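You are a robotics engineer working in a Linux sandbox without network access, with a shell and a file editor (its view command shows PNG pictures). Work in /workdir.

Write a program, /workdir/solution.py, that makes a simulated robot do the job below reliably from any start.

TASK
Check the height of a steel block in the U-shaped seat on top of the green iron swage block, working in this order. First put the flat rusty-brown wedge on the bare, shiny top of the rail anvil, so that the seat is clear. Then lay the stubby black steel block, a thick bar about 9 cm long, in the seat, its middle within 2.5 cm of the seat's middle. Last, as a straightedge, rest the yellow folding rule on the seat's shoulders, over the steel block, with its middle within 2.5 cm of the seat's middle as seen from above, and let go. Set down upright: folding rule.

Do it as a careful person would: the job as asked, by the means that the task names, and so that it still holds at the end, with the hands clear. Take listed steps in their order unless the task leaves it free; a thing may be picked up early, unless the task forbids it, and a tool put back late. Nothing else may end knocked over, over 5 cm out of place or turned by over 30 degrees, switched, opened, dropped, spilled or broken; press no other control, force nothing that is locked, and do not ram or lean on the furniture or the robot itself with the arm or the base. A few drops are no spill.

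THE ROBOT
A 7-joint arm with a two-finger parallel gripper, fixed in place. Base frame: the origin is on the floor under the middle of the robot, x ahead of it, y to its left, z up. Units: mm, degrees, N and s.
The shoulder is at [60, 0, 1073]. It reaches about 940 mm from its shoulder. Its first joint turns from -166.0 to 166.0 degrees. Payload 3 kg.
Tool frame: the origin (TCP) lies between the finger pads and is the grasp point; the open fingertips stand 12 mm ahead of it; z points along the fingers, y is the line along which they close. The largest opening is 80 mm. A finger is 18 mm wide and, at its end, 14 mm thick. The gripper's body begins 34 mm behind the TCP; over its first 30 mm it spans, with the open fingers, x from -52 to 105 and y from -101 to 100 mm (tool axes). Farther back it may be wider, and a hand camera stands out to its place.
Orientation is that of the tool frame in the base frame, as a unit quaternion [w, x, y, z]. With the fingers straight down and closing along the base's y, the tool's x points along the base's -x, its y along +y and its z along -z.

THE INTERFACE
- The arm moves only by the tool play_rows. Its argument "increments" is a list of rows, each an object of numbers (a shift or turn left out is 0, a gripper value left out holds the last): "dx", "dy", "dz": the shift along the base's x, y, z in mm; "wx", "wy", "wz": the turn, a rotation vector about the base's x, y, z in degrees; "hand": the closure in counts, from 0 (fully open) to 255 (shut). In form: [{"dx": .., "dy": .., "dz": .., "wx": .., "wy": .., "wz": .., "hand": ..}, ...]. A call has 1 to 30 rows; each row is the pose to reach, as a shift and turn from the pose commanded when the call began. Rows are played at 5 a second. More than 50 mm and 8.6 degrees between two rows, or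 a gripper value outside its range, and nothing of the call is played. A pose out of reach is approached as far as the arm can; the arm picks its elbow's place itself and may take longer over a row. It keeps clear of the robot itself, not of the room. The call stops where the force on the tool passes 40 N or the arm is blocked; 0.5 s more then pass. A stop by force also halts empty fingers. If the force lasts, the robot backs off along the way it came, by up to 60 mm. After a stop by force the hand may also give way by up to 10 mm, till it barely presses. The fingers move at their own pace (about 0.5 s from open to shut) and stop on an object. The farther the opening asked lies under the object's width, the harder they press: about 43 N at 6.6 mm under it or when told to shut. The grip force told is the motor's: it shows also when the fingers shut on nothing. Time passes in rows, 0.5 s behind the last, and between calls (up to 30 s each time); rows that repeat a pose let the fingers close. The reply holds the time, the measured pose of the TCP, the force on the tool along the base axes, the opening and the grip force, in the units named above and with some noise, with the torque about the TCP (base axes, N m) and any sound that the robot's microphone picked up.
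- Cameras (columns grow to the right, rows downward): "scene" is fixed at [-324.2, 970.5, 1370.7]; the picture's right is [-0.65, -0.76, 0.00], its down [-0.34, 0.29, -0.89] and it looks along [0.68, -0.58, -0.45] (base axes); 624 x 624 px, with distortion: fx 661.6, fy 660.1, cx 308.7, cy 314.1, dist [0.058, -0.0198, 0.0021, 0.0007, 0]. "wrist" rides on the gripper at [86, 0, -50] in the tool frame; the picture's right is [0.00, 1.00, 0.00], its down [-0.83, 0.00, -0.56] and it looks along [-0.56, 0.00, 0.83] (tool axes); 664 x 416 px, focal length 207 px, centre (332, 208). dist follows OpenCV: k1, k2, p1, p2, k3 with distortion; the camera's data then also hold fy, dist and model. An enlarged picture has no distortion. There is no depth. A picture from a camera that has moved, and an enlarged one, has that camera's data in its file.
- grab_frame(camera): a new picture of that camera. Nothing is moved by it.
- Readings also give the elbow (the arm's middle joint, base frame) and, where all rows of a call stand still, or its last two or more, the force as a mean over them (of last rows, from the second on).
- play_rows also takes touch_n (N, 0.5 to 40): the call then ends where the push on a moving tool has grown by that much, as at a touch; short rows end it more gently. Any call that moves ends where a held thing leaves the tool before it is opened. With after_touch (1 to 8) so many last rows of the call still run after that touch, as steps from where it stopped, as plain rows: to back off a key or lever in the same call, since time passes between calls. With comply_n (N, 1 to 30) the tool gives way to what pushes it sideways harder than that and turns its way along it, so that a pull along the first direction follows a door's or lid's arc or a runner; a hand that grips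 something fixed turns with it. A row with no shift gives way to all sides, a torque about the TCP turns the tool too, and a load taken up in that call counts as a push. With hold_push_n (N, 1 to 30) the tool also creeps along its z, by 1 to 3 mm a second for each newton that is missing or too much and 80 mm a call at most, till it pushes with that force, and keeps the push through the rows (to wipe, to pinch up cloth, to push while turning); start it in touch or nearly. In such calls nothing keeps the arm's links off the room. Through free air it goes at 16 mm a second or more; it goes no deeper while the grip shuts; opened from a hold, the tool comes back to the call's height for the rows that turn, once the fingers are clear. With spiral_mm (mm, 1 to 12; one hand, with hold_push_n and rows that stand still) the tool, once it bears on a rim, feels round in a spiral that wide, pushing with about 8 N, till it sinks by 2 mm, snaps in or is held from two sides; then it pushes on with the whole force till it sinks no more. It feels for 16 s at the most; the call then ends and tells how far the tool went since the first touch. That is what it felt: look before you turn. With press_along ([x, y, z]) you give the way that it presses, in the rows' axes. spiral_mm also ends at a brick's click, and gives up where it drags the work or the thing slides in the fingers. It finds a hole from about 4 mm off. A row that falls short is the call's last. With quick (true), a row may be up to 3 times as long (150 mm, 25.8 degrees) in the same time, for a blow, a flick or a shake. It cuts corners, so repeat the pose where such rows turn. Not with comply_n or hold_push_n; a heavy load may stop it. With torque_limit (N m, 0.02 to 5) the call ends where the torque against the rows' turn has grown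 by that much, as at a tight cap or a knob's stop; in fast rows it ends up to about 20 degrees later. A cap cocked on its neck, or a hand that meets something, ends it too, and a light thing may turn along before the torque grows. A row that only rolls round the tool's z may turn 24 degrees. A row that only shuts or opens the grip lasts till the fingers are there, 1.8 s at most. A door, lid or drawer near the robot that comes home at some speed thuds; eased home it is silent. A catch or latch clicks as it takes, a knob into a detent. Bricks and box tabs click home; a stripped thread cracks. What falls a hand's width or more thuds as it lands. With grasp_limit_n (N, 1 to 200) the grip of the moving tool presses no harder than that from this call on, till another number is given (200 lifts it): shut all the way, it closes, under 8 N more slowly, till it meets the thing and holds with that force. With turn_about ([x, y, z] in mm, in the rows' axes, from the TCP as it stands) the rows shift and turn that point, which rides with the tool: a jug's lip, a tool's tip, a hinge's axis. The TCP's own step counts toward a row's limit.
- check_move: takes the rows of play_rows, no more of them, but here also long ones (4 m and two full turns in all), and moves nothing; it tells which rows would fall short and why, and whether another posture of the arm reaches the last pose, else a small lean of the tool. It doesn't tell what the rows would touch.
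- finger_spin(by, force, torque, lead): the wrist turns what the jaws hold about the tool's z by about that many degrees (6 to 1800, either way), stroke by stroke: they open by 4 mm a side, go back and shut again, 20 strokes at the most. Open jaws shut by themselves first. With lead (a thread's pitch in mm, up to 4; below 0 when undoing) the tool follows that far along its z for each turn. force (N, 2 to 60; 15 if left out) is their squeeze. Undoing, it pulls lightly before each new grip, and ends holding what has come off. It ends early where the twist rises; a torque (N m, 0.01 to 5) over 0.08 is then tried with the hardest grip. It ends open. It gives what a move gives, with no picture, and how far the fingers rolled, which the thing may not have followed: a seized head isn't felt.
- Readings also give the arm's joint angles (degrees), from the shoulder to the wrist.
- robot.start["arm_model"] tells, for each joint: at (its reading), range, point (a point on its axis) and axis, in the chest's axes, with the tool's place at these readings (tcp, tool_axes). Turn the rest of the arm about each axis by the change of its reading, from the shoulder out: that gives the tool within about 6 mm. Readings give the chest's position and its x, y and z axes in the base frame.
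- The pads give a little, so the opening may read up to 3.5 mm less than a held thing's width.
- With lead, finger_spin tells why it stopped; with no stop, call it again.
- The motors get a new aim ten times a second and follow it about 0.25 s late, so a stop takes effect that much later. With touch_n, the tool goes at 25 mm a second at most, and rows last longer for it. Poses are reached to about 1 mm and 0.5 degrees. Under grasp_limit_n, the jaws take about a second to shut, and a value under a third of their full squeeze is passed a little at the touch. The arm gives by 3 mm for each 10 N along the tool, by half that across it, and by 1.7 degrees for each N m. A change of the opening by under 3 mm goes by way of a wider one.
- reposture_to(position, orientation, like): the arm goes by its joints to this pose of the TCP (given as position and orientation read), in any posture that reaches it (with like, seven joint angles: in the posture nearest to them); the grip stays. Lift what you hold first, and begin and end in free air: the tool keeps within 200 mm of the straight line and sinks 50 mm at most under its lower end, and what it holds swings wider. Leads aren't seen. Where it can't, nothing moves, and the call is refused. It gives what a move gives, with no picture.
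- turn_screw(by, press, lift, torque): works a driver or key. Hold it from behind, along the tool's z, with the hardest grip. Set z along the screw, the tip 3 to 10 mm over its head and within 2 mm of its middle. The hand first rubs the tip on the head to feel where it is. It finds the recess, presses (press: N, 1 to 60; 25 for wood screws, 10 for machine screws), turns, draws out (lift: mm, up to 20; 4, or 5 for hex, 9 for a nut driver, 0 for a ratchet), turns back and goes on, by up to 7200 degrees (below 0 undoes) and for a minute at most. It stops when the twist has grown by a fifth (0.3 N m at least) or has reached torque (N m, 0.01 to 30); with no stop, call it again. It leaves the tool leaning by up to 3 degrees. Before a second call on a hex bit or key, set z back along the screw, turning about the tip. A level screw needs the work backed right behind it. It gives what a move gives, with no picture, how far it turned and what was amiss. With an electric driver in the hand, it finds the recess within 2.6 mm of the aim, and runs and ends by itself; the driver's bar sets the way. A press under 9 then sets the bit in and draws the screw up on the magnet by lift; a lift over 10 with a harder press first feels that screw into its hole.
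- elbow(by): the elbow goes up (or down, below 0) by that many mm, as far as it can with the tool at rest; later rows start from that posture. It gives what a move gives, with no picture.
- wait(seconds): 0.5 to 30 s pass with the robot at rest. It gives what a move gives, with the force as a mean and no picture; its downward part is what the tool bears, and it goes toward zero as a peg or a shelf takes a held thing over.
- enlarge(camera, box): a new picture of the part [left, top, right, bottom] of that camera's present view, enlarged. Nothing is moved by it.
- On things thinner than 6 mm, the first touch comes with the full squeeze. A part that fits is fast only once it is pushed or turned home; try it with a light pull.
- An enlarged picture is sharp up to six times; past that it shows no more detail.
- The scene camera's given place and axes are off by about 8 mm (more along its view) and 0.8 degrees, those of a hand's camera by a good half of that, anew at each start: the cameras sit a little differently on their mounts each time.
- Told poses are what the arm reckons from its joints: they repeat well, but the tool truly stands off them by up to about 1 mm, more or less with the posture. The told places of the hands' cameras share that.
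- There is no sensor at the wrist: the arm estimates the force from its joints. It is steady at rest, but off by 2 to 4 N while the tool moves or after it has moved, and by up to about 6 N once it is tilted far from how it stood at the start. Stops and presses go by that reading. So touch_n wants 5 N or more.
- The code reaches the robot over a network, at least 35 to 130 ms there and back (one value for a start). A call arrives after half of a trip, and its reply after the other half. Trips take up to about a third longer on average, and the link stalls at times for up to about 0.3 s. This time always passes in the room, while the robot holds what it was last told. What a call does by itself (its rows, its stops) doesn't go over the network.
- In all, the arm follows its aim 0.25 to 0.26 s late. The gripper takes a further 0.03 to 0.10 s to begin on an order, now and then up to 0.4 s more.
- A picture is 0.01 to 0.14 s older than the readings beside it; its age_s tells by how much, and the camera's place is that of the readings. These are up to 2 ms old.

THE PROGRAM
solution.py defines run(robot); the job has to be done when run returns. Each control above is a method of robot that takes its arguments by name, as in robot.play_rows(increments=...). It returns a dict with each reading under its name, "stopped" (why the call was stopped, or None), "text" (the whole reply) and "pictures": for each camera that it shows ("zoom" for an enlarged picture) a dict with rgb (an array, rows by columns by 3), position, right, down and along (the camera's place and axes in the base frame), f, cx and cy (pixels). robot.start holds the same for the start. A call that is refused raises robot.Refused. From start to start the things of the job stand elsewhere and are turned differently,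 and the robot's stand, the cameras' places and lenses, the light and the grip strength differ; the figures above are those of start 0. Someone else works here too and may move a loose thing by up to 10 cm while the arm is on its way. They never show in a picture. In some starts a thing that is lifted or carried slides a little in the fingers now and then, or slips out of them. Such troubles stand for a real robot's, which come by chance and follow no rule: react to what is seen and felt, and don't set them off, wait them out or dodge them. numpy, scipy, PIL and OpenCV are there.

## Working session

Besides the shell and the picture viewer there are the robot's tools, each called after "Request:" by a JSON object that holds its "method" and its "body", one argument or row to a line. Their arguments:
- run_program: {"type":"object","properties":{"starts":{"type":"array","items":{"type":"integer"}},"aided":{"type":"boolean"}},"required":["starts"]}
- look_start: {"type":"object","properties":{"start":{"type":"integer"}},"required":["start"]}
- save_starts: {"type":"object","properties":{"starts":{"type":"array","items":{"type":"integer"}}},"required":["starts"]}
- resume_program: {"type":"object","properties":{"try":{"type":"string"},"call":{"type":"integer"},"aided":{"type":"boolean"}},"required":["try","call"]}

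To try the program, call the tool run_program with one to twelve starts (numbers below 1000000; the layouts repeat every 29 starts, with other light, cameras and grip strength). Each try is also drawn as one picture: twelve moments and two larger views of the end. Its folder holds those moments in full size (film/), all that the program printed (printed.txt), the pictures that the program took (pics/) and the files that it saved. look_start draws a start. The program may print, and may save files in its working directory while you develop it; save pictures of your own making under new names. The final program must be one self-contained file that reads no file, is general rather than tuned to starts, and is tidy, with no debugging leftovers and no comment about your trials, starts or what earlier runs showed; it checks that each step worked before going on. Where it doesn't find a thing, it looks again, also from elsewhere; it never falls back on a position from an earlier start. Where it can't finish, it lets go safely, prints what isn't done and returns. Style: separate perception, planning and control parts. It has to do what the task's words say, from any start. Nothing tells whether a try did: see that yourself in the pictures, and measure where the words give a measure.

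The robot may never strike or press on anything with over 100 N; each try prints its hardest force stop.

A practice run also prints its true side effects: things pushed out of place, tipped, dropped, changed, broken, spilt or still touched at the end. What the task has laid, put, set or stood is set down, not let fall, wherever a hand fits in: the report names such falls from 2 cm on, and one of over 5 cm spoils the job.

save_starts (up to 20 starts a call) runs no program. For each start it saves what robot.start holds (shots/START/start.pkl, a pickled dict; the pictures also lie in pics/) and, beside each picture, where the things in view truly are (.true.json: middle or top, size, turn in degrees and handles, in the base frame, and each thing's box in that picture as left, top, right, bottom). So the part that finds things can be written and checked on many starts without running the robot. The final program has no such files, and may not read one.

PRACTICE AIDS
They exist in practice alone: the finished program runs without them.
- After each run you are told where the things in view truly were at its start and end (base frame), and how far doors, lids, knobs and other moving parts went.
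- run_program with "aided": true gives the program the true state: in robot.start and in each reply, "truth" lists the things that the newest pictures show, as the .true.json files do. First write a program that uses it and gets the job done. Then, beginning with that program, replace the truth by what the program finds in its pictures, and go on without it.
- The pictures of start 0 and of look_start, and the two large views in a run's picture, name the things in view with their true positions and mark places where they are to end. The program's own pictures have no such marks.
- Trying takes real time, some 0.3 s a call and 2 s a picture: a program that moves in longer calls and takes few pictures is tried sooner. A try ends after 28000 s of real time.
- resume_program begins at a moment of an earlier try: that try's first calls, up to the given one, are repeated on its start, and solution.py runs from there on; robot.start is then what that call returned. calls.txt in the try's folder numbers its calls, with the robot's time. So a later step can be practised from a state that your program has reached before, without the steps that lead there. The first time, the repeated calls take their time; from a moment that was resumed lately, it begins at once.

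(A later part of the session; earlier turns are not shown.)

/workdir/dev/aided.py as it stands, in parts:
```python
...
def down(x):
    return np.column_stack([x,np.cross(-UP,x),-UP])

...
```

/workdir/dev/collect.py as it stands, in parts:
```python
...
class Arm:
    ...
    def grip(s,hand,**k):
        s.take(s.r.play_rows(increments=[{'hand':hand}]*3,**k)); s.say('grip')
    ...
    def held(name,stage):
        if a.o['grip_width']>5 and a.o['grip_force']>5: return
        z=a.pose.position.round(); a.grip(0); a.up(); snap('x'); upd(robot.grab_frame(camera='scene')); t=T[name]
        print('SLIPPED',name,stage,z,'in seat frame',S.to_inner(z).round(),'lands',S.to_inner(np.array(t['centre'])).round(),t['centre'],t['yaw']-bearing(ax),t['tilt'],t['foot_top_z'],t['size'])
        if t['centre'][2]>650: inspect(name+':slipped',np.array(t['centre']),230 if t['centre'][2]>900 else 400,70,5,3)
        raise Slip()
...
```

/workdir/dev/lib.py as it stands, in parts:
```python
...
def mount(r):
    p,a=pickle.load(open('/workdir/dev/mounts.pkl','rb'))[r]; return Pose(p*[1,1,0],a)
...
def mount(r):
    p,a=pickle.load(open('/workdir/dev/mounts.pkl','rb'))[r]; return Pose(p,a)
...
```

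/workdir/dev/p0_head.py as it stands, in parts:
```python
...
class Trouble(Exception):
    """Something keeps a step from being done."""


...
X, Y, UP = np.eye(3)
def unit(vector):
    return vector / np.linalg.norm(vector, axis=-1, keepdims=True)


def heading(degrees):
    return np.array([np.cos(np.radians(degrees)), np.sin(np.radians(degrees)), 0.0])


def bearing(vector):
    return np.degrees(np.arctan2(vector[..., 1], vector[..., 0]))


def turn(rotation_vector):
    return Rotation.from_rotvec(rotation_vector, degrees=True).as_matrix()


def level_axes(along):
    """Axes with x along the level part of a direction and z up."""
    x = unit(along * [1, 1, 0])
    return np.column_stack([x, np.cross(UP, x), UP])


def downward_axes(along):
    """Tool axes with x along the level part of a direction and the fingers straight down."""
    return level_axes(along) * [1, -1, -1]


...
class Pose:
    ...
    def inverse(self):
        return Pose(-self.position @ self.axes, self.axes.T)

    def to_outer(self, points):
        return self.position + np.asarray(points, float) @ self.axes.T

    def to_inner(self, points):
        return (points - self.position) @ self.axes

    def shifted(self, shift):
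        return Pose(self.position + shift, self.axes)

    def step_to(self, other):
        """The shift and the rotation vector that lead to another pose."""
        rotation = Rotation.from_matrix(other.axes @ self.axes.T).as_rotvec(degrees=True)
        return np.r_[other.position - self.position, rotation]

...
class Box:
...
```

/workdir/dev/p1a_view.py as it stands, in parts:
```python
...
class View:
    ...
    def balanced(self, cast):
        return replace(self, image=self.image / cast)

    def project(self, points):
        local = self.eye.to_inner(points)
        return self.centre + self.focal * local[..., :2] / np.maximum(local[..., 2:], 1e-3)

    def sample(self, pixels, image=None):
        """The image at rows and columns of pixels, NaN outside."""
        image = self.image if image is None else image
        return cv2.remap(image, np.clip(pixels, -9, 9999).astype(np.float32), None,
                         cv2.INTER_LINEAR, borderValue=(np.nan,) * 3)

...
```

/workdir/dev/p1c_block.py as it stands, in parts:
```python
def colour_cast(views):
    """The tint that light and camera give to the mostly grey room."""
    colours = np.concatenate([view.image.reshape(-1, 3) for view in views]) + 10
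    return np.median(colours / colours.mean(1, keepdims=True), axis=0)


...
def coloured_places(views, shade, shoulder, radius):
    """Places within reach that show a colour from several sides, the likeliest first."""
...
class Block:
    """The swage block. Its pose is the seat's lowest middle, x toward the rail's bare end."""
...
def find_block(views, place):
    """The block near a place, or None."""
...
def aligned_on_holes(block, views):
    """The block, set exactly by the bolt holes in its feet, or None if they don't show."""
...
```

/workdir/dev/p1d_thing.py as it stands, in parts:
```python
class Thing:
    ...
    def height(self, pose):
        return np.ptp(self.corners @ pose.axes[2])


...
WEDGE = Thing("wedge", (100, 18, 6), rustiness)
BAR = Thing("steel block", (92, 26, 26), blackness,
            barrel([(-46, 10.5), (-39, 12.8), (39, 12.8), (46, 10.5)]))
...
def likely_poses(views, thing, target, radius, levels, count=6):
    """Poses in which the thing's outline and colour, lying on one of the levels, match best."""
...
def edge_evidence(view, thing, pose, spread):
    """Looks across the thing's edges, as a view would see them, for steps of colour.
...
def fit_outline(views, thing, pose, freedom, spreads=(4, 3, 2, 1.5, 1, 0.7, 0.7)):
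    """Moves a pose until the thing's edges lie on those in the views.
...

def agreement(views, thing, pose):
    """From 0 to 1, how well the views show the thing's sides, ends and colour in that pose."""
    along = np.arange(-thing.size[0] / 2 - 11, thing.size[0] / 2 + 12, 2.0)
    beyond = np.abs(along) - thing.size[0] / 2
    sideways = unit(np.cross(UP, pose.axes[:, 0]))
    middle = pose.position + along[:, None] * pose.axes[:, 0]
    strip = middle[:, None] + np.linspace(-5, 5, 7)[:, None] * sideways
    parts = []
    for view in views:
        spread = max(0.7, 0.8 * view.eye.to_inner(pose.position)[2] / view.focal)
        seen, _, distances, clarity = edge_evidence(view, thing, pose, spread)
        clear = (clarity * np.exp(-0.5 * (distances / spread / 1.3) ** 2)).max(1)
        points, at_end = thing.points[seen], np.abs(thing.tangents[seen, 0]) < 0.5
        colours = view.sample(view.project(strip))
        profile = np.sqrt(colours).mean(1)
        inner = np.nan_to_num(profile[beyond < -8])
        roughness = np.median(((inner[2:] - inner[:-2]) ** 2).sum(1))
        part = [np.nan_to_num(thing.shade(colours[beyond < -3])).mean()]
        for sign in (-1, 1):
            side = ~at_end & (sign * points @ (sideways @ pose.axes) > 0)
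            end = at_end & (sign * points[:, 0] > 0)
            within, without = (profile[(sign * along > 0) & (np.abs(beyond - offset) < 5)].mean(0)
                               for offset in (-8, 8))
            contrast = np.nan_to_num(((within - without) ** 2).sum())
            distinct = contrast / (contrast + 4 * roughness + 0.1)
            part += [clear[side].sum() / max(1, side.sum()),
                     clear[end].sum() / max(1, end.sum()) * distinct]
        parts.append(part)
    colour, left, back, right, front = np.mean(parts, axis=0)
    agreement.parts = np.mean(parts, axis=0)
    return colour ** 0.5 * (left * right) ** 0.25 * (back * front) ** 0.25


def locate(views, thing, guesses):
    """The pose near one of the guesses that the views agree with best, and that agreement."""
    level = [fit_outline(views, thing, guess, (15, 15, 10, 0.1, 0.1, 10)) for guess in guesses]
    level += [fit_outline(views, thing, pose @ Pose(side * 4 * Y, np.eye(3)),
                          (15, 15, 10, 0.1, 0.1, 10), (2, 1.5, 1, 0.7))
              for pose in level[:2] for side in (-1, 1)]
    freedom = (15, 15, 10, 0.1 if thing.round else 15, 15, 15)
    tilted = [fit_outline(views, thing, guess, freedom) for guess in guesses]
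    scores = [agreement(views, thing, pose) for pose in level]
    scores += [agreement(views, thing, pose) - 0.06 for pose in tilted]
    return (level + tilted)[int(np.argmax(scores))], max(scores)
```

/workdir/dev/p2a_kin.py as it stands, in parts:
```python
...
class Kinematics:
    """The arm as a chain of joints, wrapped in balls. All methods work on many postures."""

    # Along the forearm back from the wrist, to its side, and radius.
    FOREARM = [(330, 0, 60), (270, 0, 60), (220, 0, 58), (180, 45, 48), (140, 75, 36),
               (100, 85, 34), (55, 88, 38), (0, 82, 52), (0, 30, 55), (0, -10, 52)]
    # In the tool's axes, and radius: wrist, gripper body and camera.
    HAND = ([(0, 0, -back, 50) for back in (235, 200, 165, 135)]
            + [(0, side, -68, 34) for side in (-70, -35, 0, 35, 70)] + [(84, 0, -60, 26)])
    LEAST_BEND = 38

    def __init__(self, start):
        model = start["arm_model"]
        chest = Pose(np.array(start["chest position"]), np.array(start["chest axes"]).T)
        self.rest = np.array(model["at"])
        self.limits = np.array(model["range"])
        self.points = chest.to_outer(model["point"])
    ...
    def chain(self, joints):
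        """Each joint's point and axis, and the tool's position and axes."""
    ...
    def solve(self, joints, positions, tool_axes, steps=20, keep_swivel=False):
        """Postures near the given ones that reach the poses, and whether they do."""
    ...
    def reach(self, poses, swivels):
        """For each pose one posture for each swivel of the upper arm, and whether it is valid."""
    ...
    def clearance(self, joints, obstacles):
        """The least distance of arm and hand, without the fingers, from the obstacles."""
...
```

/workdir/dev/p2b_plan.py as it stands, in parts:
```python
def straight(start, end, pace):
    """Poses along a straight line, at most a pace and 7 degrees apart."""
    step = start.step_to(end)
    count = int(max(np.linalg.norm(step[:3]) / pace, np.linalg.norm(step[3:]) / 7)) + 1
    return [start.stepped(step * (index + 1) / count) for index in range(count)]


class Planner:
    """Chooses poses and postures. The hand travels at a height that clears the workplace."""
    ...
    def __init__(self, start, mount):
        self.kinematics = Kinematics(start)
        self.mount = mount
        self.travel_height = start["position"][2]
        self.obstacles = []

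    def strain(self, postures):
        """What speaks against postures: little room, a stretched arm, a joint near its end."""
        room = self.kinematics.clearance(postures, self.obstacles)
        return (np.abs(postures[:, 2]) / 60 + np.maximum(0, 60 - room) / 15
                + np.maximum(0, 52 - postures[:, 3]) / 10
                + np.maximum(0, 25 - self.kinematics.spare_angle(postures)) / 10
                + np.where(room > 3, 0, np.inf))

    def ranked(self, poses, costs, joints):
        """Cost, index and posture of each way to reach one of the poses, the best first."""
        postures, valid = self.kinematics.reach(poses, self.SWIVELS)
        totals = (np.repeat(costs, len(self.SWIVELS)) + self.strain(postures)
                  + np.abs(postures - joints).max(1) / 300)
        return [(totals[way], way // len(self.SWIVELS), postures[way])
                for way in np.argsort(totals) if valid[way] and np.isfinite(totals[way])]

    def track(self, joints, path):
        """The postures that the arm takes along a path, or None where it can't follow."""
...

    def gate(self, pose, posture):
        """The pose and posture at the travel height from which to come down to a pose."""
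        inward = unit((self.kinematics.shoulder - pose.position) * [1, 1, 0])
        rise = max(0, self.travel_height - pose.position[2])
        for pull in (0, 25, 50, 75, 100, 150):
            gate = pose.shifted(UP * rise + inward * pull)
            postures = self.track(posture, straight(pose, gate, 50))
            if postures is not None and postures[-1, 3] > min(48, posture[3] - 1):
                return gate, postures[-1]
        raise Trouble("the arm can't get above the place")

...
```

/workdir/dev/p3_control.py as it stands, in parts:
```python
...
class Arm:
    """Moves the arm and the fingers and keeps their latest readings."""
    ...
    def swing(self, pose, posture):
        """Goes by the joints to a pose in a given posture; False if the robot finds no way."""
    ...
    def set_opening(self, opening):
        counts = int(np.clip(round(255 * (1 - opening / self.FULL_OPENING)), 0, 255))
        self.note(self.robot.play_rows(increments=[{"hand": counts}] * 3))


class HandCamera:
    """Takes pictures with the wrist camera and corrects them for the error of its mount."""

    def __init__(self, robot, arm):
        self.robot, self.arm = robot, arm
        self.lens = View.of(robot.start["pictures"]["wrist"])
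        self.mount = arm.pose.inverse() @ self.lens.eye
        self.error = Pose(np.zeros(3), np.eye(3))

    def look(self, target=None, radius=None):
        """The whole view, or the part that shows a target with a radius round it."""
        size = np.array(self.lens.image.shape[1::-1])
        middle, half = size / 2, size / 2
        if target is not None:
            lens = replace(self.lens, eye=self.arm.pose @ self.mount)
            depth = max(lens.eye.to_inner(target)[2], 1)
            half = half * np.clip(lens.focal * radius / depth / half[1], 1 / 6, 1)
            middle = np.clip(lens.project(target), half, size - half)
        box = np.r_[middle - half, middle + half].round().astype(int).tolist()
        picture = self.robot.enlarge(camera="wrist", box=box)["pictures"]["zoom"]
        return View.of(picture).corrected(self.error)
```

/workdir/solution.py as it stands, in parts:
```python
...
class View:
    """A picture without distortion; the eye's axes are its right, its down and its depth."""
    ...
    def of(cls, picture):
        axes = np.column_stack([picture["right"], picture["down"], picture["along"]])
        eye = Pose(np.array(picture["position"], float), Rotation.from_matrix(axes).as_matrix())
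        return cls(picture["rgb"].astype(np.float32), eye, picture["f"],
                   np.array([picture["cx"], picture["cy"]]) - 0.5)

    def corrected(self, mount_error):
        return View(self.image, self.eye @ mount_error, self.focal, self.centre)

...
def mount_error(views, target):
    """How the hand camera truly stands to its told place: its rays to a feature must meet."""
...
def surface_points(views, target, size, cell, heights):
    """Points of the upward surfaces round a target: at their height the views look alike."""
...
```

View /workdir/v/a.png

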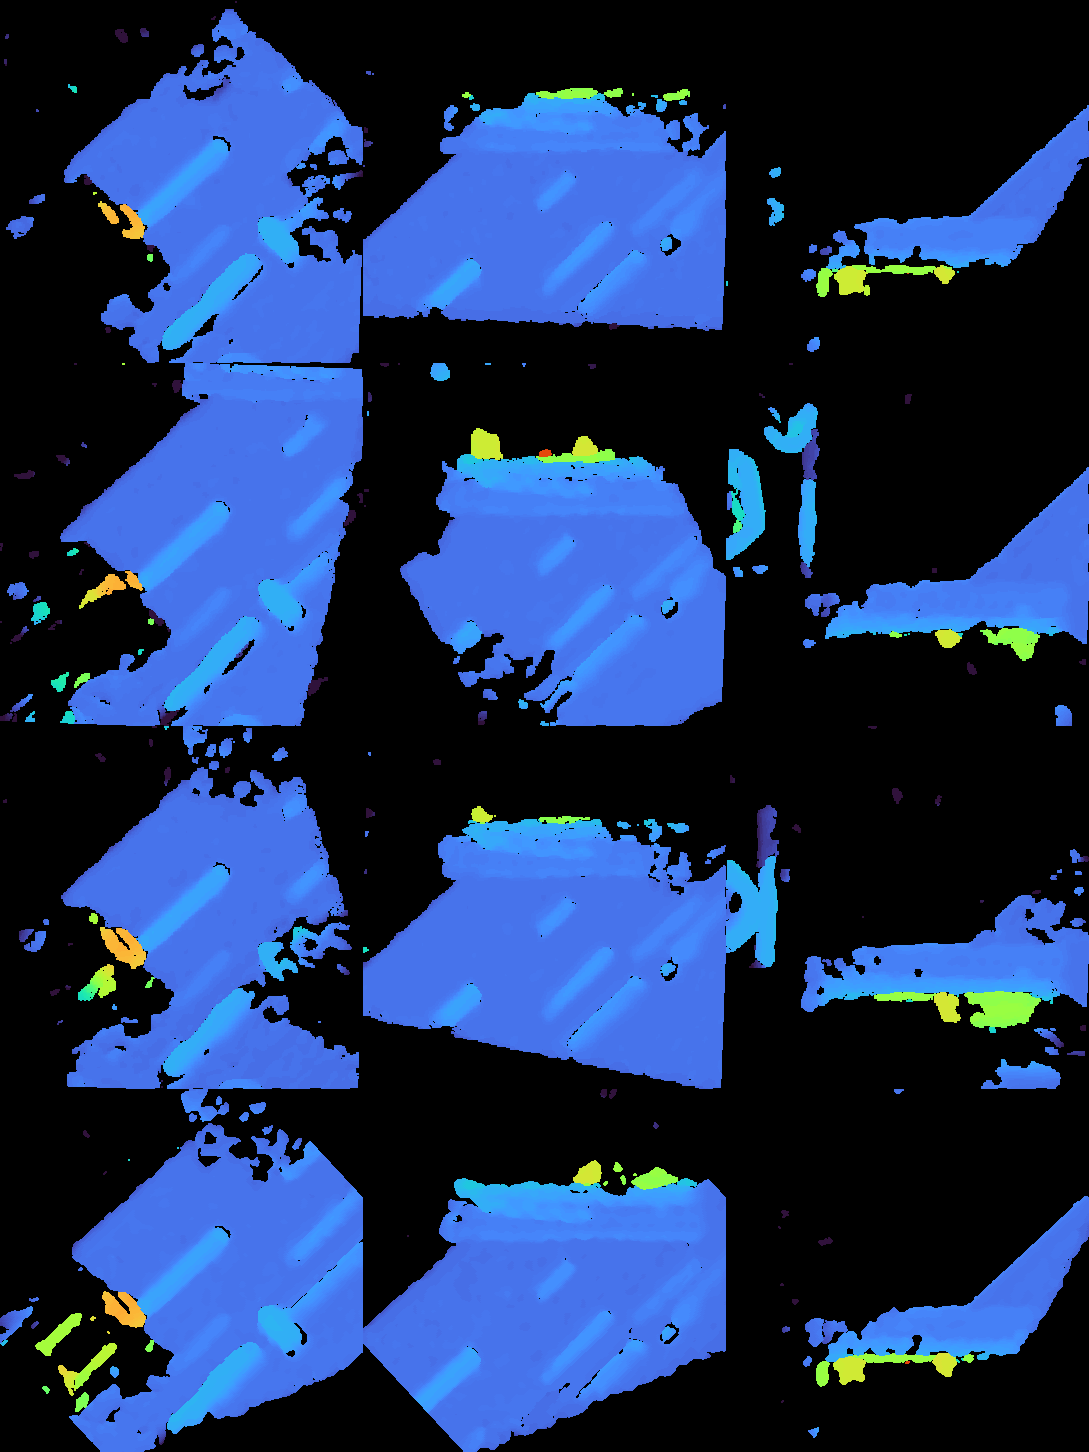

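```bash
cd /workdir && python3 - <<'E'
s=open('dev/p1d_thing.py').read()
# parts that lie outside a picture count neither way
a=s.index('def agreement'); b=s.index('def locate')
s=s[:a]+'''def agreement(views, thing, pose):
    """From 0 to 1, how well the views show the thing's sides, ends and colour in that pose."""
    along = np.arange(-thing.size[0] / 2 - 11, thing.size[0] / 2 + 12, 2.0)
    beyond = np.abs(along) - thing.size[0] / 2
    sideways = unit(np.cross(UP, pose.axes[:, 0]))
    middle = pose.position + along[:, None] * pose.axes[:, 0]
    strip = middle[:, None] + np.linspace(-5, 5, 7)[:, None] * sideways
    colour, sides, ends = [], ([], []), ([], [])
    for view in views:
        colours = view.sample(view.project(strip))
        profile = np.sqrt(colours).mean(1)
        inner = (beyond < -4) & np.isfinite(profile[:, 0])
        if inner.sum() < 10:
            continue
        colour.append(thing.shade(colours[inner]).mean())
        roughness = np.median(((profile[inner][2:] - profile[inner][:-2]) ** 2).sum(1))
        spread = max(0.7, 0.8 * view.eye.to_inner(pose.position)[2] / view.focal)
        seen, _, distances, clarity = edge_evidence(view, thing, pose, spread)
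        clear = (clarity * np.exp(-0.5 * (distances / spread / 1.3) ** 2)).max(1)
        points, at_end = thing.points[seen], np.abs(thing.tangents[seen, 0]) < 0.5
        for sign, side, end in zip((-1, 1), sides, ends):
            side.extend(clear[~at_end & (sign * points @ (sideways @ pose.axes) > 0)])
            within, without = (profile[(sign * along > 0) & (np.abs(beyond - offset) < 5)].mean(0)
                               for offset in (-8, 8))
            contrast = ((within - without) ** 2).sum()
            if np.isfinite(contrast):
                distinct = contrast / (contrast + 4 * roughness + 0.1)
                end.extend(clear[at_end & (sign * points[:, 0] > 0)] * distinct)
    outline = [np.mean(part) if part else 0.2 for part in sides + ends]
    return np.mean(colour) ** 0.5 * np.prod(outline) ** 0.25 if colour else 0.0


'''+s[b:]
s+='''def pose_in_hand(view, thing, tool, held):
    """How the thing lies in the tool's axes after sliding or swivelling, or None if unclear."""
    poses = [fit_outline([view], thing, tool @ Pose(np.zeros(3), turn(Y * swivel)) @ held,
                         (10, 0.5, 4, 0.3, 15, 1.5)) for swivel in (0, -12, 12, -24, 24)]
    scores = [agreement([view], thing, pose) for pose in poses]
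    return tool.inverse() @ poses[int(np.argmax(scores))] if max(scores) > 0.45 else None


def bench_height(points, highest):
    """The height of the largest level surface under a limit, or None."""
    heights, counts = np.unique(points[points[:, 2] < highest, 2], return_counts=True)
    if not len(counts) or counts.max() < 1000:
        return None
    return points[np.abs(points[:, 2] - heights[counts.argmax()]) < 4, 2].mean()


'''
open('dev/p1d_thing.py','w').write(s)
E
cat > dev/p2c_work.py <<'E'
class Clutter:
    """Tall things on the bench, as columns under the surface points that were seen of them."""

    def __init__(self, points, bench):
        crowd = cKDTree(points).query_ball_point(points, 15, return_length=True)
        tops = np.unique((points[crowd >= 20] / 10).round(), axis=0) * 10
        columns = [(x, y, z) for x, y, top in tops for z in np.arange(top, bench, -20)]
        self.tree = cKDTree(np.reshape(columns, (-1, 3)))

    def distance(self, points):
        return self.tree.query(points, distance_upper_bound=160)[0]


class Workplace:
    """The block, the rail anvil under it and the bench: where things may lie and belong."""

    RAIL_ENDS, RAIL_WIDTH = (-180, 316), 58
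    SHOULDERS_MIDDLE = -3

    def __init__(self, block):
        self.block = block
        self.seat = block.pose.position
        self.top = self.seat[2] + Block.SHOULDERS
        self.bench = None
        self.anvil = None

    def solids(self):
        (back, front), base = self.RAIL_ENDS, self.bench - self.seat[2]

        def box(width, top):
            middle = np.array([(back + front) / 2, 0, (base + top) / 2])
            return Box(self.block.pose @ Pose(middle, np.eye(3)), (front - back, width, top - base))

        bench = Box(Pose(self.seat + UP * (base - 50), np.eye(3)), (4000, 4000, 100))
        return [self.block, box(self.RAIL_WIDTH, Block.SOLE), box(240, base + 9), bench]

    def levels(self):
        return [self.bench, *(self.seat[2] + np.array([Block.SOLE, Block.FEET, 0, Block.SHOULDERS]))]

    def clutter(self, points):
        apart = np.min([solid.distance(points) for solid in self.solids()], axis=0)
        return Clutter(points[apart > 48], self.bench)

    def goal(self, thing):
        """Where a thing is to lie."""
        half = thing.size[2] / 2
        if thing is WEDGE:
            return Pose(self.anvil + UP * half, self.block.pose.axes)
        if thing is BAR:
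            return self.block.pose @ Pose(UP * half, level_axes(Y))
        middle = np.array([self.SHOULDERS_MIDDLE, 0, Block.SHOULDERS + half])
        return self.block.pose @ Pose(middle, np.eye(3))

    def goals(self, thing):
        """Cost and pose of the ways to lay a thing: either way round, shifted along itself."""
        shifts = (-14, -11, 11, 14) if thing is BAR else (0, -7, 7, -12, 12)
        return [(abs(shift) / 6, self.goal(thing) @ Pose(X * shift, turn(UP * yaw)))
                for shift in shifts for yaw in (0, 180)]

    def is_in_place(self, thing, pose):
        goal = self.goal(thing)
        along, aside, above = goal.to_inner(pose.position)
        near = abs(along) < 35 and abs(aside) < 15 if thing is WEDGE else np.hypot(along, aside) < 19
        return (near and abs(above) < 8 and abs(pose.axes[:, 0] @ goal.axes[:, 0]) > 0.94
                and (thing.round or abs(pose.axes[2, 2]) > 0.94))


@dataclass
class Grip:
    """A way to hold a thing: how it lies in the tool's axes and how wide it is there."""
    held: Pose
    width: float
    opening: float

    def finger_points(self):
        """Points on the open fingers, in the tool's axes."""
        return np.array([(x, side * (self.opening / 2 + y), z) for side in (-1, 1)
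                         for x in (-9, 0, 9) for y in (0, 7, 14) for z in (12, 0, -12, -24)])


def grips(thing, pose):
    """Cost and grip for the ways to take a thing from above."""
    lying = min((pose.axes @ turn(X * roll) for roll in (0, 90, 180, 270)),
                key=lambda axes: -axes[2, 2])
    width = thing.size[1] if abs(lying[:, 1] @ pose.axes[:, 1]) > 0.5 else thing.size[2]
    if thing is WEDGE:
        offsets, depths, plays = (0, -4, 4, -15, 15, -28, 28, -38, 38), (-3, -5, -7, -9.5), (14, 8)
    elif thing is BAR:
        offsets, depths, plays = (28, -28), (0, -3, -6), (22, 12)
    elif width == thing.size[1]:
        offsets, depths, plays = (0, -25, 25, -50, 50), (-3,), (26, 14)
    else:
        offsets, depths, plays = (56, -56), (-5, -7), (22, 12)
    options = []
    for way, offset, depth, play, lean in product((1, -1), offsets, depths, plays,
                                                  (0, -10, 10, 20, 30)):
        axes = lying * [way, -way, -1] @ turn(Y * lean)
        tool = Pose(pose.position - lying @ [way * offset, 0, depth], axes)
        cost = (abs(offset) / 35 + (offset < 0) / 5 + (depths[0] - depth) / 3
                + (plays[0] - play) / 10 + abs(lean) / 15)
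        options.append((cost, Grip(tool.inverse() @ pose, width, width + play)))
    return options


E
python3 - <<'E'
s=open('/workdir/dev/p2b_plan.py').read()
s=s.replace('''        self.obstacles = []

''','''        self.solids, self.clutter = [], []

''').replace("self.kinematics.clearance(postures, self.obstacles)","self.kinematics.clearance(postures, self.solids + self.clutter)")
a=s.index('    def gate(');
s=s[:a]+'''    def gate(self, pose, posture, height):
        """The pose and posture at a height from which to come down to a pose, or None."""
        if pose.position[2] > height - 5:
            return pose, posture
        inward = unit((self.kinematics.shoulder - pose.position) * [1, 1, 0])
        for pull in (0, 25, 50, 75, 100, 150, 200):
            gate = pose.shifted(UP * (height - pose.position[2]) + inward * pull)
            postures = self.track(posture, straight(pose, gate, 50))
            if postures is not None and postures[-1, 3] > min(46, posture[3] - 1):
                return gate, postures[-1]
        return None

    def viewpoints(self, target, joints, leans=(0, 12, 24, 34), unlike=()):
        """Poses at the travel height with the target in plain view, and their postures."""
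        poses, costs = [], []
        for yaw, lean, slant in product(range(0, 360, 20), leans, (0, 10, 20, 30)):
            if 18 <= lean + slant <= 45:
                axes = downward_axes(heading(yaw)) @ turn(Y * lean)
                camera = axes @ self.mount.position
                distance = self.travel_height + camera[2] - target[2]
                eye = target + distance * (UP + heading(yaw) * np.tan(np.radians(slant)))
                poses.append(Pose(eye - camera, axes))
                turns = [np.linalg.norm(pose.step_to(poses[-1])[3:]) for pose in unlike]
                costs.append(slant / 8 + abs(34 - lean - slant) / 25
                             + sum(max(0, 100 - angle) / 15 for angle in turns))
        return [(poses[index], posture) for _, index, posture in self.ranked(poses, costs, joints)]

    def lookouts(self, azimuth, joints):
        """A pose at the travel height that overlooks one side of the robot, in its postures."""
        place = self.kinematics.shoulder * [1, 1, 0] + heading(azimuth) * 430
        pose = Pose(place + UP * self.travel_height, downward_axes(-heading(azimuth)) @ turn(Y * 8))
        return [(pose, posture) for _, _, posture in self.ranked([pose], [0], joints)]

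    def halfway(self, joints, posture):
        """A pose and posture between two postures, not under the travel height."""
        middle = (joints + posture)[None] / 2
        position, axes = (part[0] for part in self.kinematics.chain(middle)[2:])
        position[2] = max(position[2], self.travel_height)
        return Pose(position, axes), self.kinematics.solve(middle, position, axes)[0][0]

    def finger_room(self, grip, tools):
        points = np.array([tool.to_outer(grip.finger_points()) for tool in tools])
        return np.min([solid.distance(points).min(1) for solid in self.solids], axis=0)

    def placings(self, grip, goals, joints, solids):
        """Cost, tool pose and posture of the ways to bring a held thing to one of its goals."""
        tools = [goal @ grip.held.inverse() for _, goal in goals]
        points = np.array([tool.to_outer(grip.finger_points()) for tool in tools])
        room = np.min([solid.distance(points).min(1) for solid in solids], axis=0)
        free = np.flatnonzero(room > 1)
        if not len(free):
            return []
        costs = [goals[index][0] + max(0, 4 - room[index]) / 2 for index in free]
        return [(cost, tools[free[index]], posture) for cost, index, posture
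                in self.ranked([tools[index] for index in free], costs, joints)]


'''
open('/workdir/dev/p2b_plan.py','w').write(s)
E
echo ok
```

```text
ok
```

```bash
cd /workdir && python3 - <<'E'
s=open('dev/p2b_plan.py').read()
a=s.index('    def finger_room(')
s=s[:a]+'''    def finger_room(self, grip, tool):
        points = tool.to_outer(grip.finger_points())
        return min(solid.distance(points).min() for solid in self.solids)

    def placings(self, grip, goals, joints):
        """Cost, tool pose and posture of the ways to hold a thing at a goal, the best first."""
        tools, costs = [], []
        for cost, goal in goals:
            tool = goal @ grip.held.inverse()
            room = self.finger_room(grip, tool)
            if room > 1:
                tools.append(tool)
                costs.append(cost + max(0, 4 - room) / 2)
        return [(cost, tools[index], posture)
                for cost, index, posture in self.ranked(tools, costs, joints)]

    def pickings(self, thing, pose, goals, joints, failed):
        """Grip and posture of the ways to take a thing so that it can be laid, the best first."""
        options = []
        for choices in grips(thing, pose):
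            for cost, grip in choices:
                tool = pose @ grip.held.inverse()
                if self.finger_room(grip, tool) > 0.5:
                    cost += sum(3 for other in failed if np.abs(tool.step_to(other)).max() < 12)
                    options.append((cost, grip, tool))
                    break
        ways = {}
        for cost, index, posture in self.ranked([tool for _, _, tool in options],
                                                [cost for cost, _, _ in options], joints):
            if index not in ways and len(ways) < 16:
                grip = options[index][1]
                placings = self.placings(grip, goals, posture)
                if placings:
                    ways[index] = cost + placings[0][0], grip, posture
        return [way[1:] for way in sorted(ways.values(), key=lambda way: way[0])]

    def carrying(self, start, joints, placings, height):
        """The best of the placings to which a level line at a height and a way down lead.

        Gives the line's end and the tool pose, or None."""
        ways, tried = [], []
        for cost, tool, posture in placings:
            if any(tool is other for other in tried) or len(ways) == 4:
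                continue
            tried.append(tool)
            gate = self.gate(tool, posture, height)
            path = gate and straight(start, gate[0], 40) + straight(gate[0], tool, 40)
            postures = path and self.track(joints, path)
            if postures is not None:
                cost += self.strain(postures).max() + np.linalg.norm(start.step_to(tool)[3:]) / 90
                ways.append((cost, gate[0], tool))
        cost, *way = min(ways + [(np.inf,)], key=lambda way: way[0])
        return way if np.isfinite(cost) else None


'''
s=s.replace('''        postures, valid = self.kinematics.reach(poses, self.SWIVELS)
''','''        if not poses:
            return []
        postures, valid = self.kinematics.reach(poses, self.SWIVELS)
''')
open('dev/p2b_plan.py','w').write(s)
s=open('dev/p2a_kin.py').read()
s=s.replace(" + [(84, 0, -60, 26)])","\n            + [(84, 0, -60, 26), (-24, 0, -62, 28)])")
open('dev/p2a_kin.py','w').write(s)
s=open('dev/p2c_work.py').read()
s=s.replace('''        return [(abs(shift) / 6, self.goal(thing) @ Pose(X * shift, turn(UP * yaw)))
                for shift in shifts for yaw in (0, 180)]
''','''        lifts = (0, 5, 10) if thing is WEDGE else (0,)
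        return [((abs(shift) + lift) / 6,
                 self.goal(thing) @ Pose(X * shift + UP * lift, turn(UP * yaw)))
                for shift, lift, yaw in product(shifts, lifts, (0, 180))]
''').replace('''        shifts = (-14, -11, 11, 14) if thing is BAR else (0, -7, 7, -12, 12)
''','''        shifts = {WEDGE: (0,), BAR: (-15, -12, 12, 15), RULE: (0, -7, 7, -12, 12)}[thing]
''')
a=s.index('    def finger_points')
s=s[:a]+'''    def finger_points(self):
        """Points on the fingers, shut and open, in the tool's axes."""
        spans = np.linspace(self.width / 2, self.opening / 2 + 14, 4)
        return np.array([*product((-9, 0, 9), np.r_[-spans, spans], (12, 0, -12, -24))])


def grips(thing, pose):
    """The ways to take a thing from above: for each its depths and openings, the best first."""
    lying = max((pose.axes @ turn(X * roll) for roll in (0, 90, 180, 270)),
                key=lambda axes: axes[2, 2])
    width = thing.size[1] if abs(lying[:, 1] @ pose.axes[:, 1]) > 0.5 else thing.size[2]
    if thing is WEDGE:
        offsets, rises, plays = (0, -4, 4, -15, 15, -28, 28, -38, 38), (3, 5, 7, 9, 10.5), (14, 8)
    elif thing is BAR:
        offsets, rises, plays = (28, -28), (1, 3, 6), (22, 12)
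    elif width == thing.size[1]:
        offsets, rises, plays = (0, -25, 25, -50, 50), (4,), (26, 14)
    else:
        offsets, rises, plays = (56, -56), (5, 7, 9), (18, 12)
    for way, offset, lean in product((1, -1), offsets, (0, -10, 10, 20, 30)):
        axes = lying * [way, -way, -1] @ turn(Y * lean)
        choices = []
        for rise, play in product(rises, plays):
            tool = Pose(pose.position + lying @ [-way * offset, 0, rise], axes)
            cost = (abs(offset) / 35 + (offset < 0) / 5 + abs(lean) / 15
                    + (rise - rises[0]) / 3 + (plays[0] - play) / 10)
            choices.append((cost, Grip(tool.inverse() @ pose, width, width + play)))
        yield sorted(choices, key=lambda choice: choice[0])


'''
s=s.replace('''    def clutter(self, points):''','''    def settled(self, thing, pose):
        """The pose set exactly on the bench, if it lies there."""
        gap = pose.position[2] - thing.height(pose) / 2 - self.bench
        return pose.shifted(-UP * gap) if gap < 5 else pose

    def ground_under(self, point):
        """Where something that falls from a point would land."""
        way = point - np.arange(0, 600, 5.0)[:, None] * UP
        return way[np.argmax(np.min([solid.distance(way) for solid in self.solids()], axis=0) < 10)]

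    def clutter(self, points):''')
open('dev/p2c_work.py','w').write(s)
s=open('dev/p1c_block.py').read()
s+='''def bare_rail_middle(views, block):
    """The middle of the rail's top beyond the block's foot, or None if there is no room."""
    expected = block.pose.to_outer([215, 0, Block.SOLE])
    points = surface_points(views, expected, 280, 1.5, expected[2] + np.arange(-30, 30, 1.0))
    x, y, z = block.pose.to_inner(points).T
    on_top = (x > 118) & (np.abs(y) < 25) & (np.abs(z - Block.SOLE) < 6)
    if on_top.sum() < 200:
        return None
    near, far = np.percentile(x[on_top], (1, 99))
    middle = block.pose.to_outer([(near + far) / 2, 0, np.median(z[on_top])])
    return middle if far - near > 130 else None


'''
open('dev/p1c_block.py','w').write(s)
s=open('dev/p0_head.py').read()
s=s.replace('''    """Something keeps a step from being done."""
''','''    """Something keeps the job from being done."""


class Mishap(Exception):
    """A step went wrong and can be tried again; the thing is to be looked for near a place."""

    def __init__(self, message, place):
        super().__init__(message)
        self.place = place
''')
open('dev/p0_head.py','w').write(s)
s=open('dev/p3_control.py').read()
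s=s.replace('''        self.error = Pose(np.zeros(3), np.eye(3))
''','''        self.error = Pose(np.zeros(3), np.eye(3))
        self.cast = np.ones(3, np.float32)
''').replace(".corrected(self.error)",".corrected(self.error).balanced(self.cast)").replace('"""Takes pictures with the wrist camera and corrects them for the error of its mount."""','"""Takes pictures with the wrist camera, corrected for its mount and its colour cast."""')
s+='''class Hand:
    """Takes the hand to look at things, to pick them up and to set them down."""

    HOVER = 70
    TOUCH = 7
    AROUND = [(0, 1), (0.8, 0), (0, -1), (-0.8, 0)]

    def __init__(self, robot):
        self.arm = Arm(robot)
        self.camera = HandCamera(robot, self.arm)
        self.planner = Planner(robot.start, self.camera.mount)
        self.grip = None

    def move(self, pose, pace=35):
        """A straight move through free air."""
        self.arm.move(pose, pace)
        self.check_hold()
        if self.arm.stopped or np.linalg.norm(self.arm.pose.position - pose.position) > 12:
            raise Mishap(f"the arm stopped short ({self.arm.stopped})", None)

    def check_hold(self):
        if self.grip and not -5 < self.arm.opening - self.grip.width < 4:
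            self.grip = None
            raise Mishap("it slipped out of the fingers", self.arm.pose.position)

    def rise(self, height=None, pace=35):
        height = height or self.planner.travel_height
        gate = self.planner.gate(self.arm.pose, self.arm.joints, height)
        pose = gate[0] if gate else self.arm.pose.shifted(UP * (height - self.arm.pose.position[2]))
        if pose is not self.arm.pose:
            self.move(pose, pace)

    def travel(self, ways):
        """Goes up and over to the first of some poses and postures that the robot can get to."""
        self.rise()
        for pose, posture in ways[:6]:
            if self.arm.swing(pose, posture) or (
                    self.arm.swing(*self.planner.halfway(self.arm.joints, posture))
                    and self.arm.swing(pose, posture)):
                self.check_hold()
                return True
        return False

    def overlook(self, azimuths):
        views = []
        for azimuth in azimuths:
            if self.travel(self.planner.lookouts(azimuth, self.arm.joints)):
                self.arm.move(self.arm.pose)
                views.append(self.camera.look())
        return views

    def survey(self, target, radii, stops=AROUND, **wishes):
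        """For each radius, views of a target from some stops round a place above it."""
        views = [[] for _ in radii]
        self.rise()
        if self.travel(self.planner.viewpoints(target, self.arm.joints, **wishes)):
            middle = self.arm.pose
            spread = np.clip((middle.position[2] - target[2]) / 4, 65, 100)
            for stop in stops:
                self.arm.move(middle.shifted(level_axes(middle.axes[:, 0])[:, :2] @ stop * spread))
                for series, radius in zip(views, radii):
                    series.append(self.camera.look(target, radius))
        return views

    def calibrate(self, target):
        """Finds the error of the camera's mount from views with the hand turned three ways."""
        self.camera.error = Pose(np.zeros(3), np.eye(3))
        views, poses = [], []
        for lean in (0, 0, 40):
            views += self.survey(target, [170], self.AROUND[::2], leans=[lean], unlike=poses)[0]
            poses.append(self.arm.pose)
        views_around = self.survey(target, [170])[0]
        error = mount_error(views + views_around, target)
        if error is None:
            return None
        self.camera.error = error
        return [view.corrected(error) for view in views_around + views]

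    def pick(self, thing, pose, goals, failed, surely_there):
        """Takes a thing, after a last look from close by whether it still lies there."""
        for grip, posture in self.planner.pickings(thing, pose, goals, self.arm.joints, failed):
            tool = pose @ grip.held.inverse()
            hover = tool.shifted(-self.HOVER * tool.axes[:, 2])
            postures = self.planner.track(posture, straight(tool, hover, 35))
            gate = postures is not None and self.planner.gate(hover, postures[-1],
                                                              self.planner.travel_height)
            if gate and self.travel([gate]):
                break
        else:
            raise Trouble(f"the hand can't get at the {thing.name}")
        self.arm.set_opening(grip.opening)
        self.move(hover)
        view = self.camera.look(pose.position, thing.size[0])
        seen = fit_outline([view], thing, pose, (10, 10, 0.2, 0.1, 0.1, 5))
        if agreement([view], thing, seen) > 0.42 and np.abs(pose.step_to(seen)).max() < 8:
            tool = seen @ grip.held.inverse()
        elif not surely_there:
            raise Mishap("it no longer lies where it was seen", pose.position)
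        self.move(tool.shifted(-30 * tool.axes[:, 2]), 20)
        self.arm.move(tool, 5, touch_n=self.TOUCH)
        if np.linalg.norm(self.arm.pose.position - tool.position) < 4:
            self.arm.set_opening(grip.width - 9)
            if -5 < self.arm.opening - grip.width < 4:
                self.grip = replace(grip, held=self.arm.pose.inverse() @ tool @ grip.held)
                return
            self.arm.set_opening(grip.opening)
        failed.append(tool)
        self.arm.move(hover, 15)
        raise Mishap("the fingers didn't get hold of it", pose.position)

    def carry(self, thing, goals, height):
        """Brings the held thing to a height and over one of its goals; gives the tool's goal."""
        self.move(self.arm.pose.shifted(UP * 30), 10)
        self.rise(height, 30)
        placings = self.planner.placings(self.grip, goals, self.arm.joints)
        way = self.planner.carrying(self.arm.pose, self.arm.joints, placings, height)
        if way:
            self.move(way[0], 30)
            return way[1]
        for _, tool, posture in placings[:10]:
            gate = self.planner.gate(tool, posture, self.planner.travel_height + 50)
            if gate and self.travel([gate]):
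                return tool
        raise Trouble(f"the arm can't bring the {thing.name} to its place")

    def set_down(self, thing, tool):
        """Lowers the held thing, allowing for how it has slid, till it bears, and lets go."""
        self.move(tool.shifted(UP * 45), 25)
        view = self.camera.look()
        held = pose_in_hand(view, thing, self.arm.pose, self.grip.held)
        self.note_held = held
        for force in (self.TOUCH, 2 * self.TOUCH):
            self.arm.move(tool.shifted(-UP * 12), 3, touch_n=force)
            self.check_hold()
            if self.arm.pose.position[2] < tool.position[2] + 5:
                break
        self.let_go()

    def let_go(self):
        grip, self.grip = self.grip, None
        self.arm.set_opening(grip.opening)
        self.arm.move(self.arm.pose.shifted(-self.HOVER * self.arm.pose.axes[:, 2]), 15)


'''
open('dev/p3_control.py','w').write(s)
E
cat > dev/p4_job.py <<'E'
# ------------------------------------------------------------------------------------------
# The job
# ------------------------------------------------------------------------------------------

class Job:
    STEPS = {WEDGE: "the wedge on the rail anvil", BAR: "the steel block in the seat",
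             RULE: "the folding rule upright on the shoulders"}
    ATTEMPTS = 20
    CONVINCING = 0.44

    def __init__(self, robot):
        self.robot = robot
        self.hand = Hand(robot)
        self.planner = self.hand.planner
        self.workplace = None
        self.hints = {}
        self.done = []

    def run(self):
        self.explore()
        for thing in self.STEPS:
            self.transfer(thing)
            self.done.append(thing)

    def explore(self):
        """Finds the block, the rail's bare top, the bench and where to look for the things."""
        hand, shoulder = self.hand, self.planner.kinematics.shoulder
        scene = View.of(self.robot.enlarge(camera="scene", box=[0, 0, 624, 624])["pictures"]["zoom"])
        views, tried = [scene.balanced(colour_cast([scene]))], []
        for azimuths in ((-50, 5, 60), (100, 30, -25, -95)):
            self.planner.travel_height = self.robot.start["position"][2]
            more = hand.overlook(azimuths)
            if len(views) == 1 and more:
                hand.camera.cast = colour_cast(more)
                more = [view.balanced(hand.camera.cast) for view in more]
            views += more
            for place in coloured_places(views, greenness, shoulder, 55)[:2]:
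                if self.measure_workplace(place):
                    yellow = coloured_places(views, yellowness, shoulder, 60)
                    self.hints[RULE] = yellow[0] if yellow else self.hints[BAR]
                    self.hints[WEDGE] = self.workplace.seat
                    return
        raise Trouble("the swage block on its rail wasn't found")

    def measure_workplace(self, place):
        place = place + UP * 40
        self.planner.travel_height = max(place[2] + 270, 1150)
        views = self.hand.calibrate(place)
        block = views and find_block(views[:4], place)
        block = block and aligned_on_holes(block, views)
        if not block:
            return False
        workplace = Workplace(block)
        self.planner.travel_height = workplace.top + 135
        beside = block.pose.to_outer([215, 0, Block.SOLE])
        close, wide = self.hand.survey(beside, [120, 330])
        points = surface_points(wide, beside, 900, 3, beside[2] + np.arange(-300, 0, 3.0))
        workplace.anvil = bare_rail_middle(close, block)
        workplace.bench = bench_height(points, beside[2] - 40)
        if workplace.anvil is None or workplace.bench is None:
            return False
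        on_bench = points[np.abs(points[:, 2] - workplace.bench) < 4]
        side = np.sign(np.median(block.pose.to_inner(on_bench)[:, 1]))
        self.hints[BAR] = block.pose.to_outer([0, side * 220, workplace.bench - workplace.seat[2]])
        self.workplace, self.planner.solids = workplace, workplace.solids()
        return True

    def inspect(self, thing, place, guesses=()):
        """The thing's pose if a close look shows it near a place, else None."""
        workplace, radius = self.workplace, thing.size[0] / 2 + 60
        low = place[2] < workplace.bench + 80
        views, *wide = self.hand.survey(place, [radius, 330] if low else [radius])
        if not views:
            return None
        levels = [level for level in workplace.levels() if abs(level - place[2]) < 70]
        pose, score = locate(views, thing,
                             [*guesses, *likely_poses(views, thing, place, 100, levels)])
        if score < self.CONVINCING:
            return None
        if wide:
            heights = np.arange(workplace.bench - 30, workplace.top + 60, 3.0)
            self.planner.clutter = [workplace.clutter(surface_points(wide[0], place, 700, 3, heights))]
        return workplace.settled(thing, pose)

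    def find(self, thing, hint, wide_first):
        """Looks for a thing at a place and then farther and farther round it."""
        pose = None if wide_first else self.inspect(thing, hint)
        stations = self.planner.stations(np.r_[hint[:2], self.workplace.bench])
        refuted = []
        for station in stations:
            if pose:
                break
            views, = self.hand.survey(station, [300])
            guesses = views and likely_poses(views, thing, station, 300, self.workplace.levels(), 10)
            for _ in range(2):
                guesses = [guess for guess in guesses
                           if all(np.linalg.norm(guess.position - place) > 40 for place in refuted)]
                if pose or not guesses:
                    break
                guess, score = locate(views, thing, guesses)
                if score < 0.33:
                    break
                pose = self.inspect(thing, guess.position, [guess])
                refuted.append(guess.position)
        if not pose:
            raise Trouble(f"the {thing.name} wasn't found")
        return pose

    def transfer(self, thing):
        """Brings a thing to its place and sees that it lies there."""
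        workplace, hand = self.workplace, self.hand
        goals, failed = workplace.goals(thing), []
        pose, last = self.find(thing, self.hints[thing], thing is not WEDGE), None
        for _ in range(self.ATTEMPTS):
            try:
                surely_there = last is not None and np.abs(last.step_to(pose)[:3]).max() < 5
                last = pose
                hand.pick(thing, pose, goals, failed, surely_there)
                tool = hand.carry(thing, goals, workplace.top + (45 if thing is WEDGE else 85))
                hand.set_down(thing, tool)
            except Mishap as mishap:
                print(f"The {thing.name}: {mishap}; trying again.")
                place = pose.position if mishap.place is None else mishap.place
                hand.arm.set_opening(Arm.FULL_OPENING / 2)
                pose = self.find(thing, workplace.ground_under(place), False)
                continue
            goal = workplace.goal(thing)
            pose = (self.inspect(thing, goal.position, [goal])
                    or self.find(thing, goal.position, True))
            if workplace.is_in_place(thing, pose):
                return
        raise Trouble(f"the {thing.name} doesn't stay in its place")


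def run(robot):
    job = Job(robot)
    try:
        job.run()
    except (Trouble, Mishap, robot.Refused) as trouble:
        print(f"Stopped: {trouble}.")
    job.hand.rise()
    left = [text for thing, text in Job.STEPS.items() if thing not in job.done]
    print("Not done: " + "; ".join(left) + "." if left else "Done.")
E
python3 - <<'E'
s=open('/workdir/dev/p2b_plan.py').read()
s=s.replace('''    def halfway(''','''    def stations(self, first):
        """Places on one level to search from, within reach, the nearest to the first one first."""
        places = [first + 320 * np.array([x, y, 0]) for x, y in product(range(-2, 3), repeat=2)]
        near = [place for place in places
                if 250 < np.linalg.norm((place - self.kinematics.shoulder)[:2]) < 950]
        return sorted(near, key=lambda place: np.linalg.norm(place - first))[:8]

    def halfway(''')
open('/workdir/dev/p2b_plan.py','w').write(s)
E
cat > dev/z_spy.py <<'E'


# ---- dev overlay
import pickle, builtins, time, traceback
def LOGP(*a): builtins.print(*a,file=open("log.txt","a"))
np.set_printoptions(suppress=True,precision=1,linewidth=200)
NAME={'wedge':'rusty wedge','steel block':'stubby steel bar','folding rule':'folding rule'}
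class Spy:
    def __init__(s,r): s.r=r; s.start=r.start; s.Refused=r.Refused; s.T={}; s.LOG=[]; s.tag=''; s.upd(r.start); s.n=0; s.t=0
    def upd(s,o):
        t=o.get('truth',[]); t=t['things'] if isinstance(t,dict) else t
        s.T.update({x['name']:x for x in t})
    def __getattr__(s,n):
        def f(**k):
            try: o=getattr(s.r,n)(**k)
            except s.Refused as e: LOGP('  REFUSED',n,str(e)[:150],k.get('position'),np.round(k.get('like',[]))); raise
            s.upd(o); s.n+=1; s.t=o.get('time_s',s.t)
            if n=='enlarge':
                P=dict(o['pictures']['zoom']); P['rgb']=cv2.imencode('.png',P['rgb'])[1]; a=s.job.hand.arm; c=s.job.hand.camera
                s.LOG.append(dict(tag=s.tag,n=s.n,pic=P,tool=(a.pose.position,a.pose.axes),truth=dict(s.T),width=a.opening,err=(c.error.position,c.error.axes),cast=c.cast))
            else:
                heard=[l for l in o['text'].split('\n') if 'heard' in l]
                if o.get('stopped') or heard: LOGP('  stop',s.n,s.t,s.tag,str(o['stopped'])[:40],np.array(o['position']),'F',o['force'],'w',o['grip_width'],*heard)
            return o
        return f
def perr(thing,pose):
    t=SPY.T.get(NAME[thing.name])
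    if not t or pose is None: return ''
    F=Pose(np.array(t['centre']),level_axes(heading(t['yaw'])))
    return 'err',np.r_[F.to_inner(pose.position),(bearing(pose.axes[:,0])-t['yaw']+90)%180-90,np.degrees(np.arcsin(pose.axes[2,:2]))],'tilt',t['tilt']
def local(p): 
    w=SPY.job.workplace; return w.block.pose.to_inner(p).round() if w else p
def wrap(owner,name,after=None,tag=None):
    f=globals()[name] if owner is None else getattr(owner,name)
    def g(*a,**k):
        old=SPY.tag
        if tag: SPY.tag=tag(*a)
        n=SPY.n
        try: r=f(*a,**k)
        finally: SPY.tag=old
        if after: LOGP(n,SPY.n,int(SPY.t),name,*after(r,*a))
        return r
    if owner is None: globals()[name]=g
    else: setattr(owner,name,g)
wrap(None,'locate',lambda r,v,t,g:(t.name,'%.2f'%r[1],local(r[0].position),*perr(t,r[0])))
wrap(None,'pose_in_hand',lambda r,v,t,tool,held:(t.name,*(('slide',held.step_to(r),*perr(t,tool@r),'%.2f'%agreement([v],t,tool@r)) if r else ('unclear',))))
wrap(Job,'measure_workplace',lambda r,j,p:(r,)+((j.workplace.seat,j.workplace.bench,local(j.workplace.anvil),j.hand.camera.error.position) if r else ()),lambda *a:'workplace')
wrap(Job,'inspect',None,lambda j,t,*a:'inspect:'+t.name)
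wrap(Job,'find',None,lambda j,t,*a:'find:'+t.name)
wrap(Hand,'overlook',None,lambda *a:'sweep')
wrap(Hand,'pick',lambda r,h,t,*a:(t.name,'held',h.grip.held.position,'lean',int(np.degrees(np.arccos(min(1,-h.arm.pose.axes[2,2])))),'open',h.grip.opening,'w',h.arm.opening,h.arm.squeeze,'q',h.arm.joints.round().astype(int),'room',h.planner.kinematics.clearance(h.arm.joints[None],h.planner.solids[:3]+h.planner.clutter).round()),lambda h,t,*a:'pick:'+t.name)
wrap(Hand,'carry',lambda r,h,t,*a:(local(r.position),'q',h.arm.joints.round().astype(int)),lambda h,t,*a:'carry:'+t.name)
wrap(Hand,'set_down',None,lambda h,t,*a:'set:'+t.name)
_fo=fit_outline
def fit_outline(views,thing,pose,freedom,*a):
    r=_fo(views,thing,pose,freedom,*a)
    if SPY.tag.startswith('pick'): LOGP('  hover',thing.name,'%.2f'%agreement(views,thing,r),pose.step_to(r),*perr(thing,r))
    return r
_ji=Job.__init__
def _init(s,r): _ji(s,r); SPY.job=s
Job.__init__=_init
_run=run
def print(*a): LOGP('>>',SPY.n,*a)
def run(robot):
    global SPY
    SPY=Spy(robot)
    try: _run(SPY)
    except Exception: LOGP(traceback.format_exc())
    pickle.dump(SPY.LOG,open('log.pkl','wb'))
    h=SPY.job.hand
    try:
        a=h.arm; a.move(Pose(a.pose.position+UP*80,downward_axes(a.pose.axes[:,0])@turn(Y*-55)))
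    except Exception: pass
E
cat > dev/build.sh <<'E'
#!/bin/sh
cd /workdir; cat dev/p0_head.py dev/p1*.py dev/p2*.py dev/p3*.py dev/p4*.py > final.py
cat final.py "$@" > solution.py; python3 -c "import solution" && wc -l final.py
E
chmod +x dev/build.sh; dev/build.sh dev/z_spy.py
```

```text
1333 final.py
```

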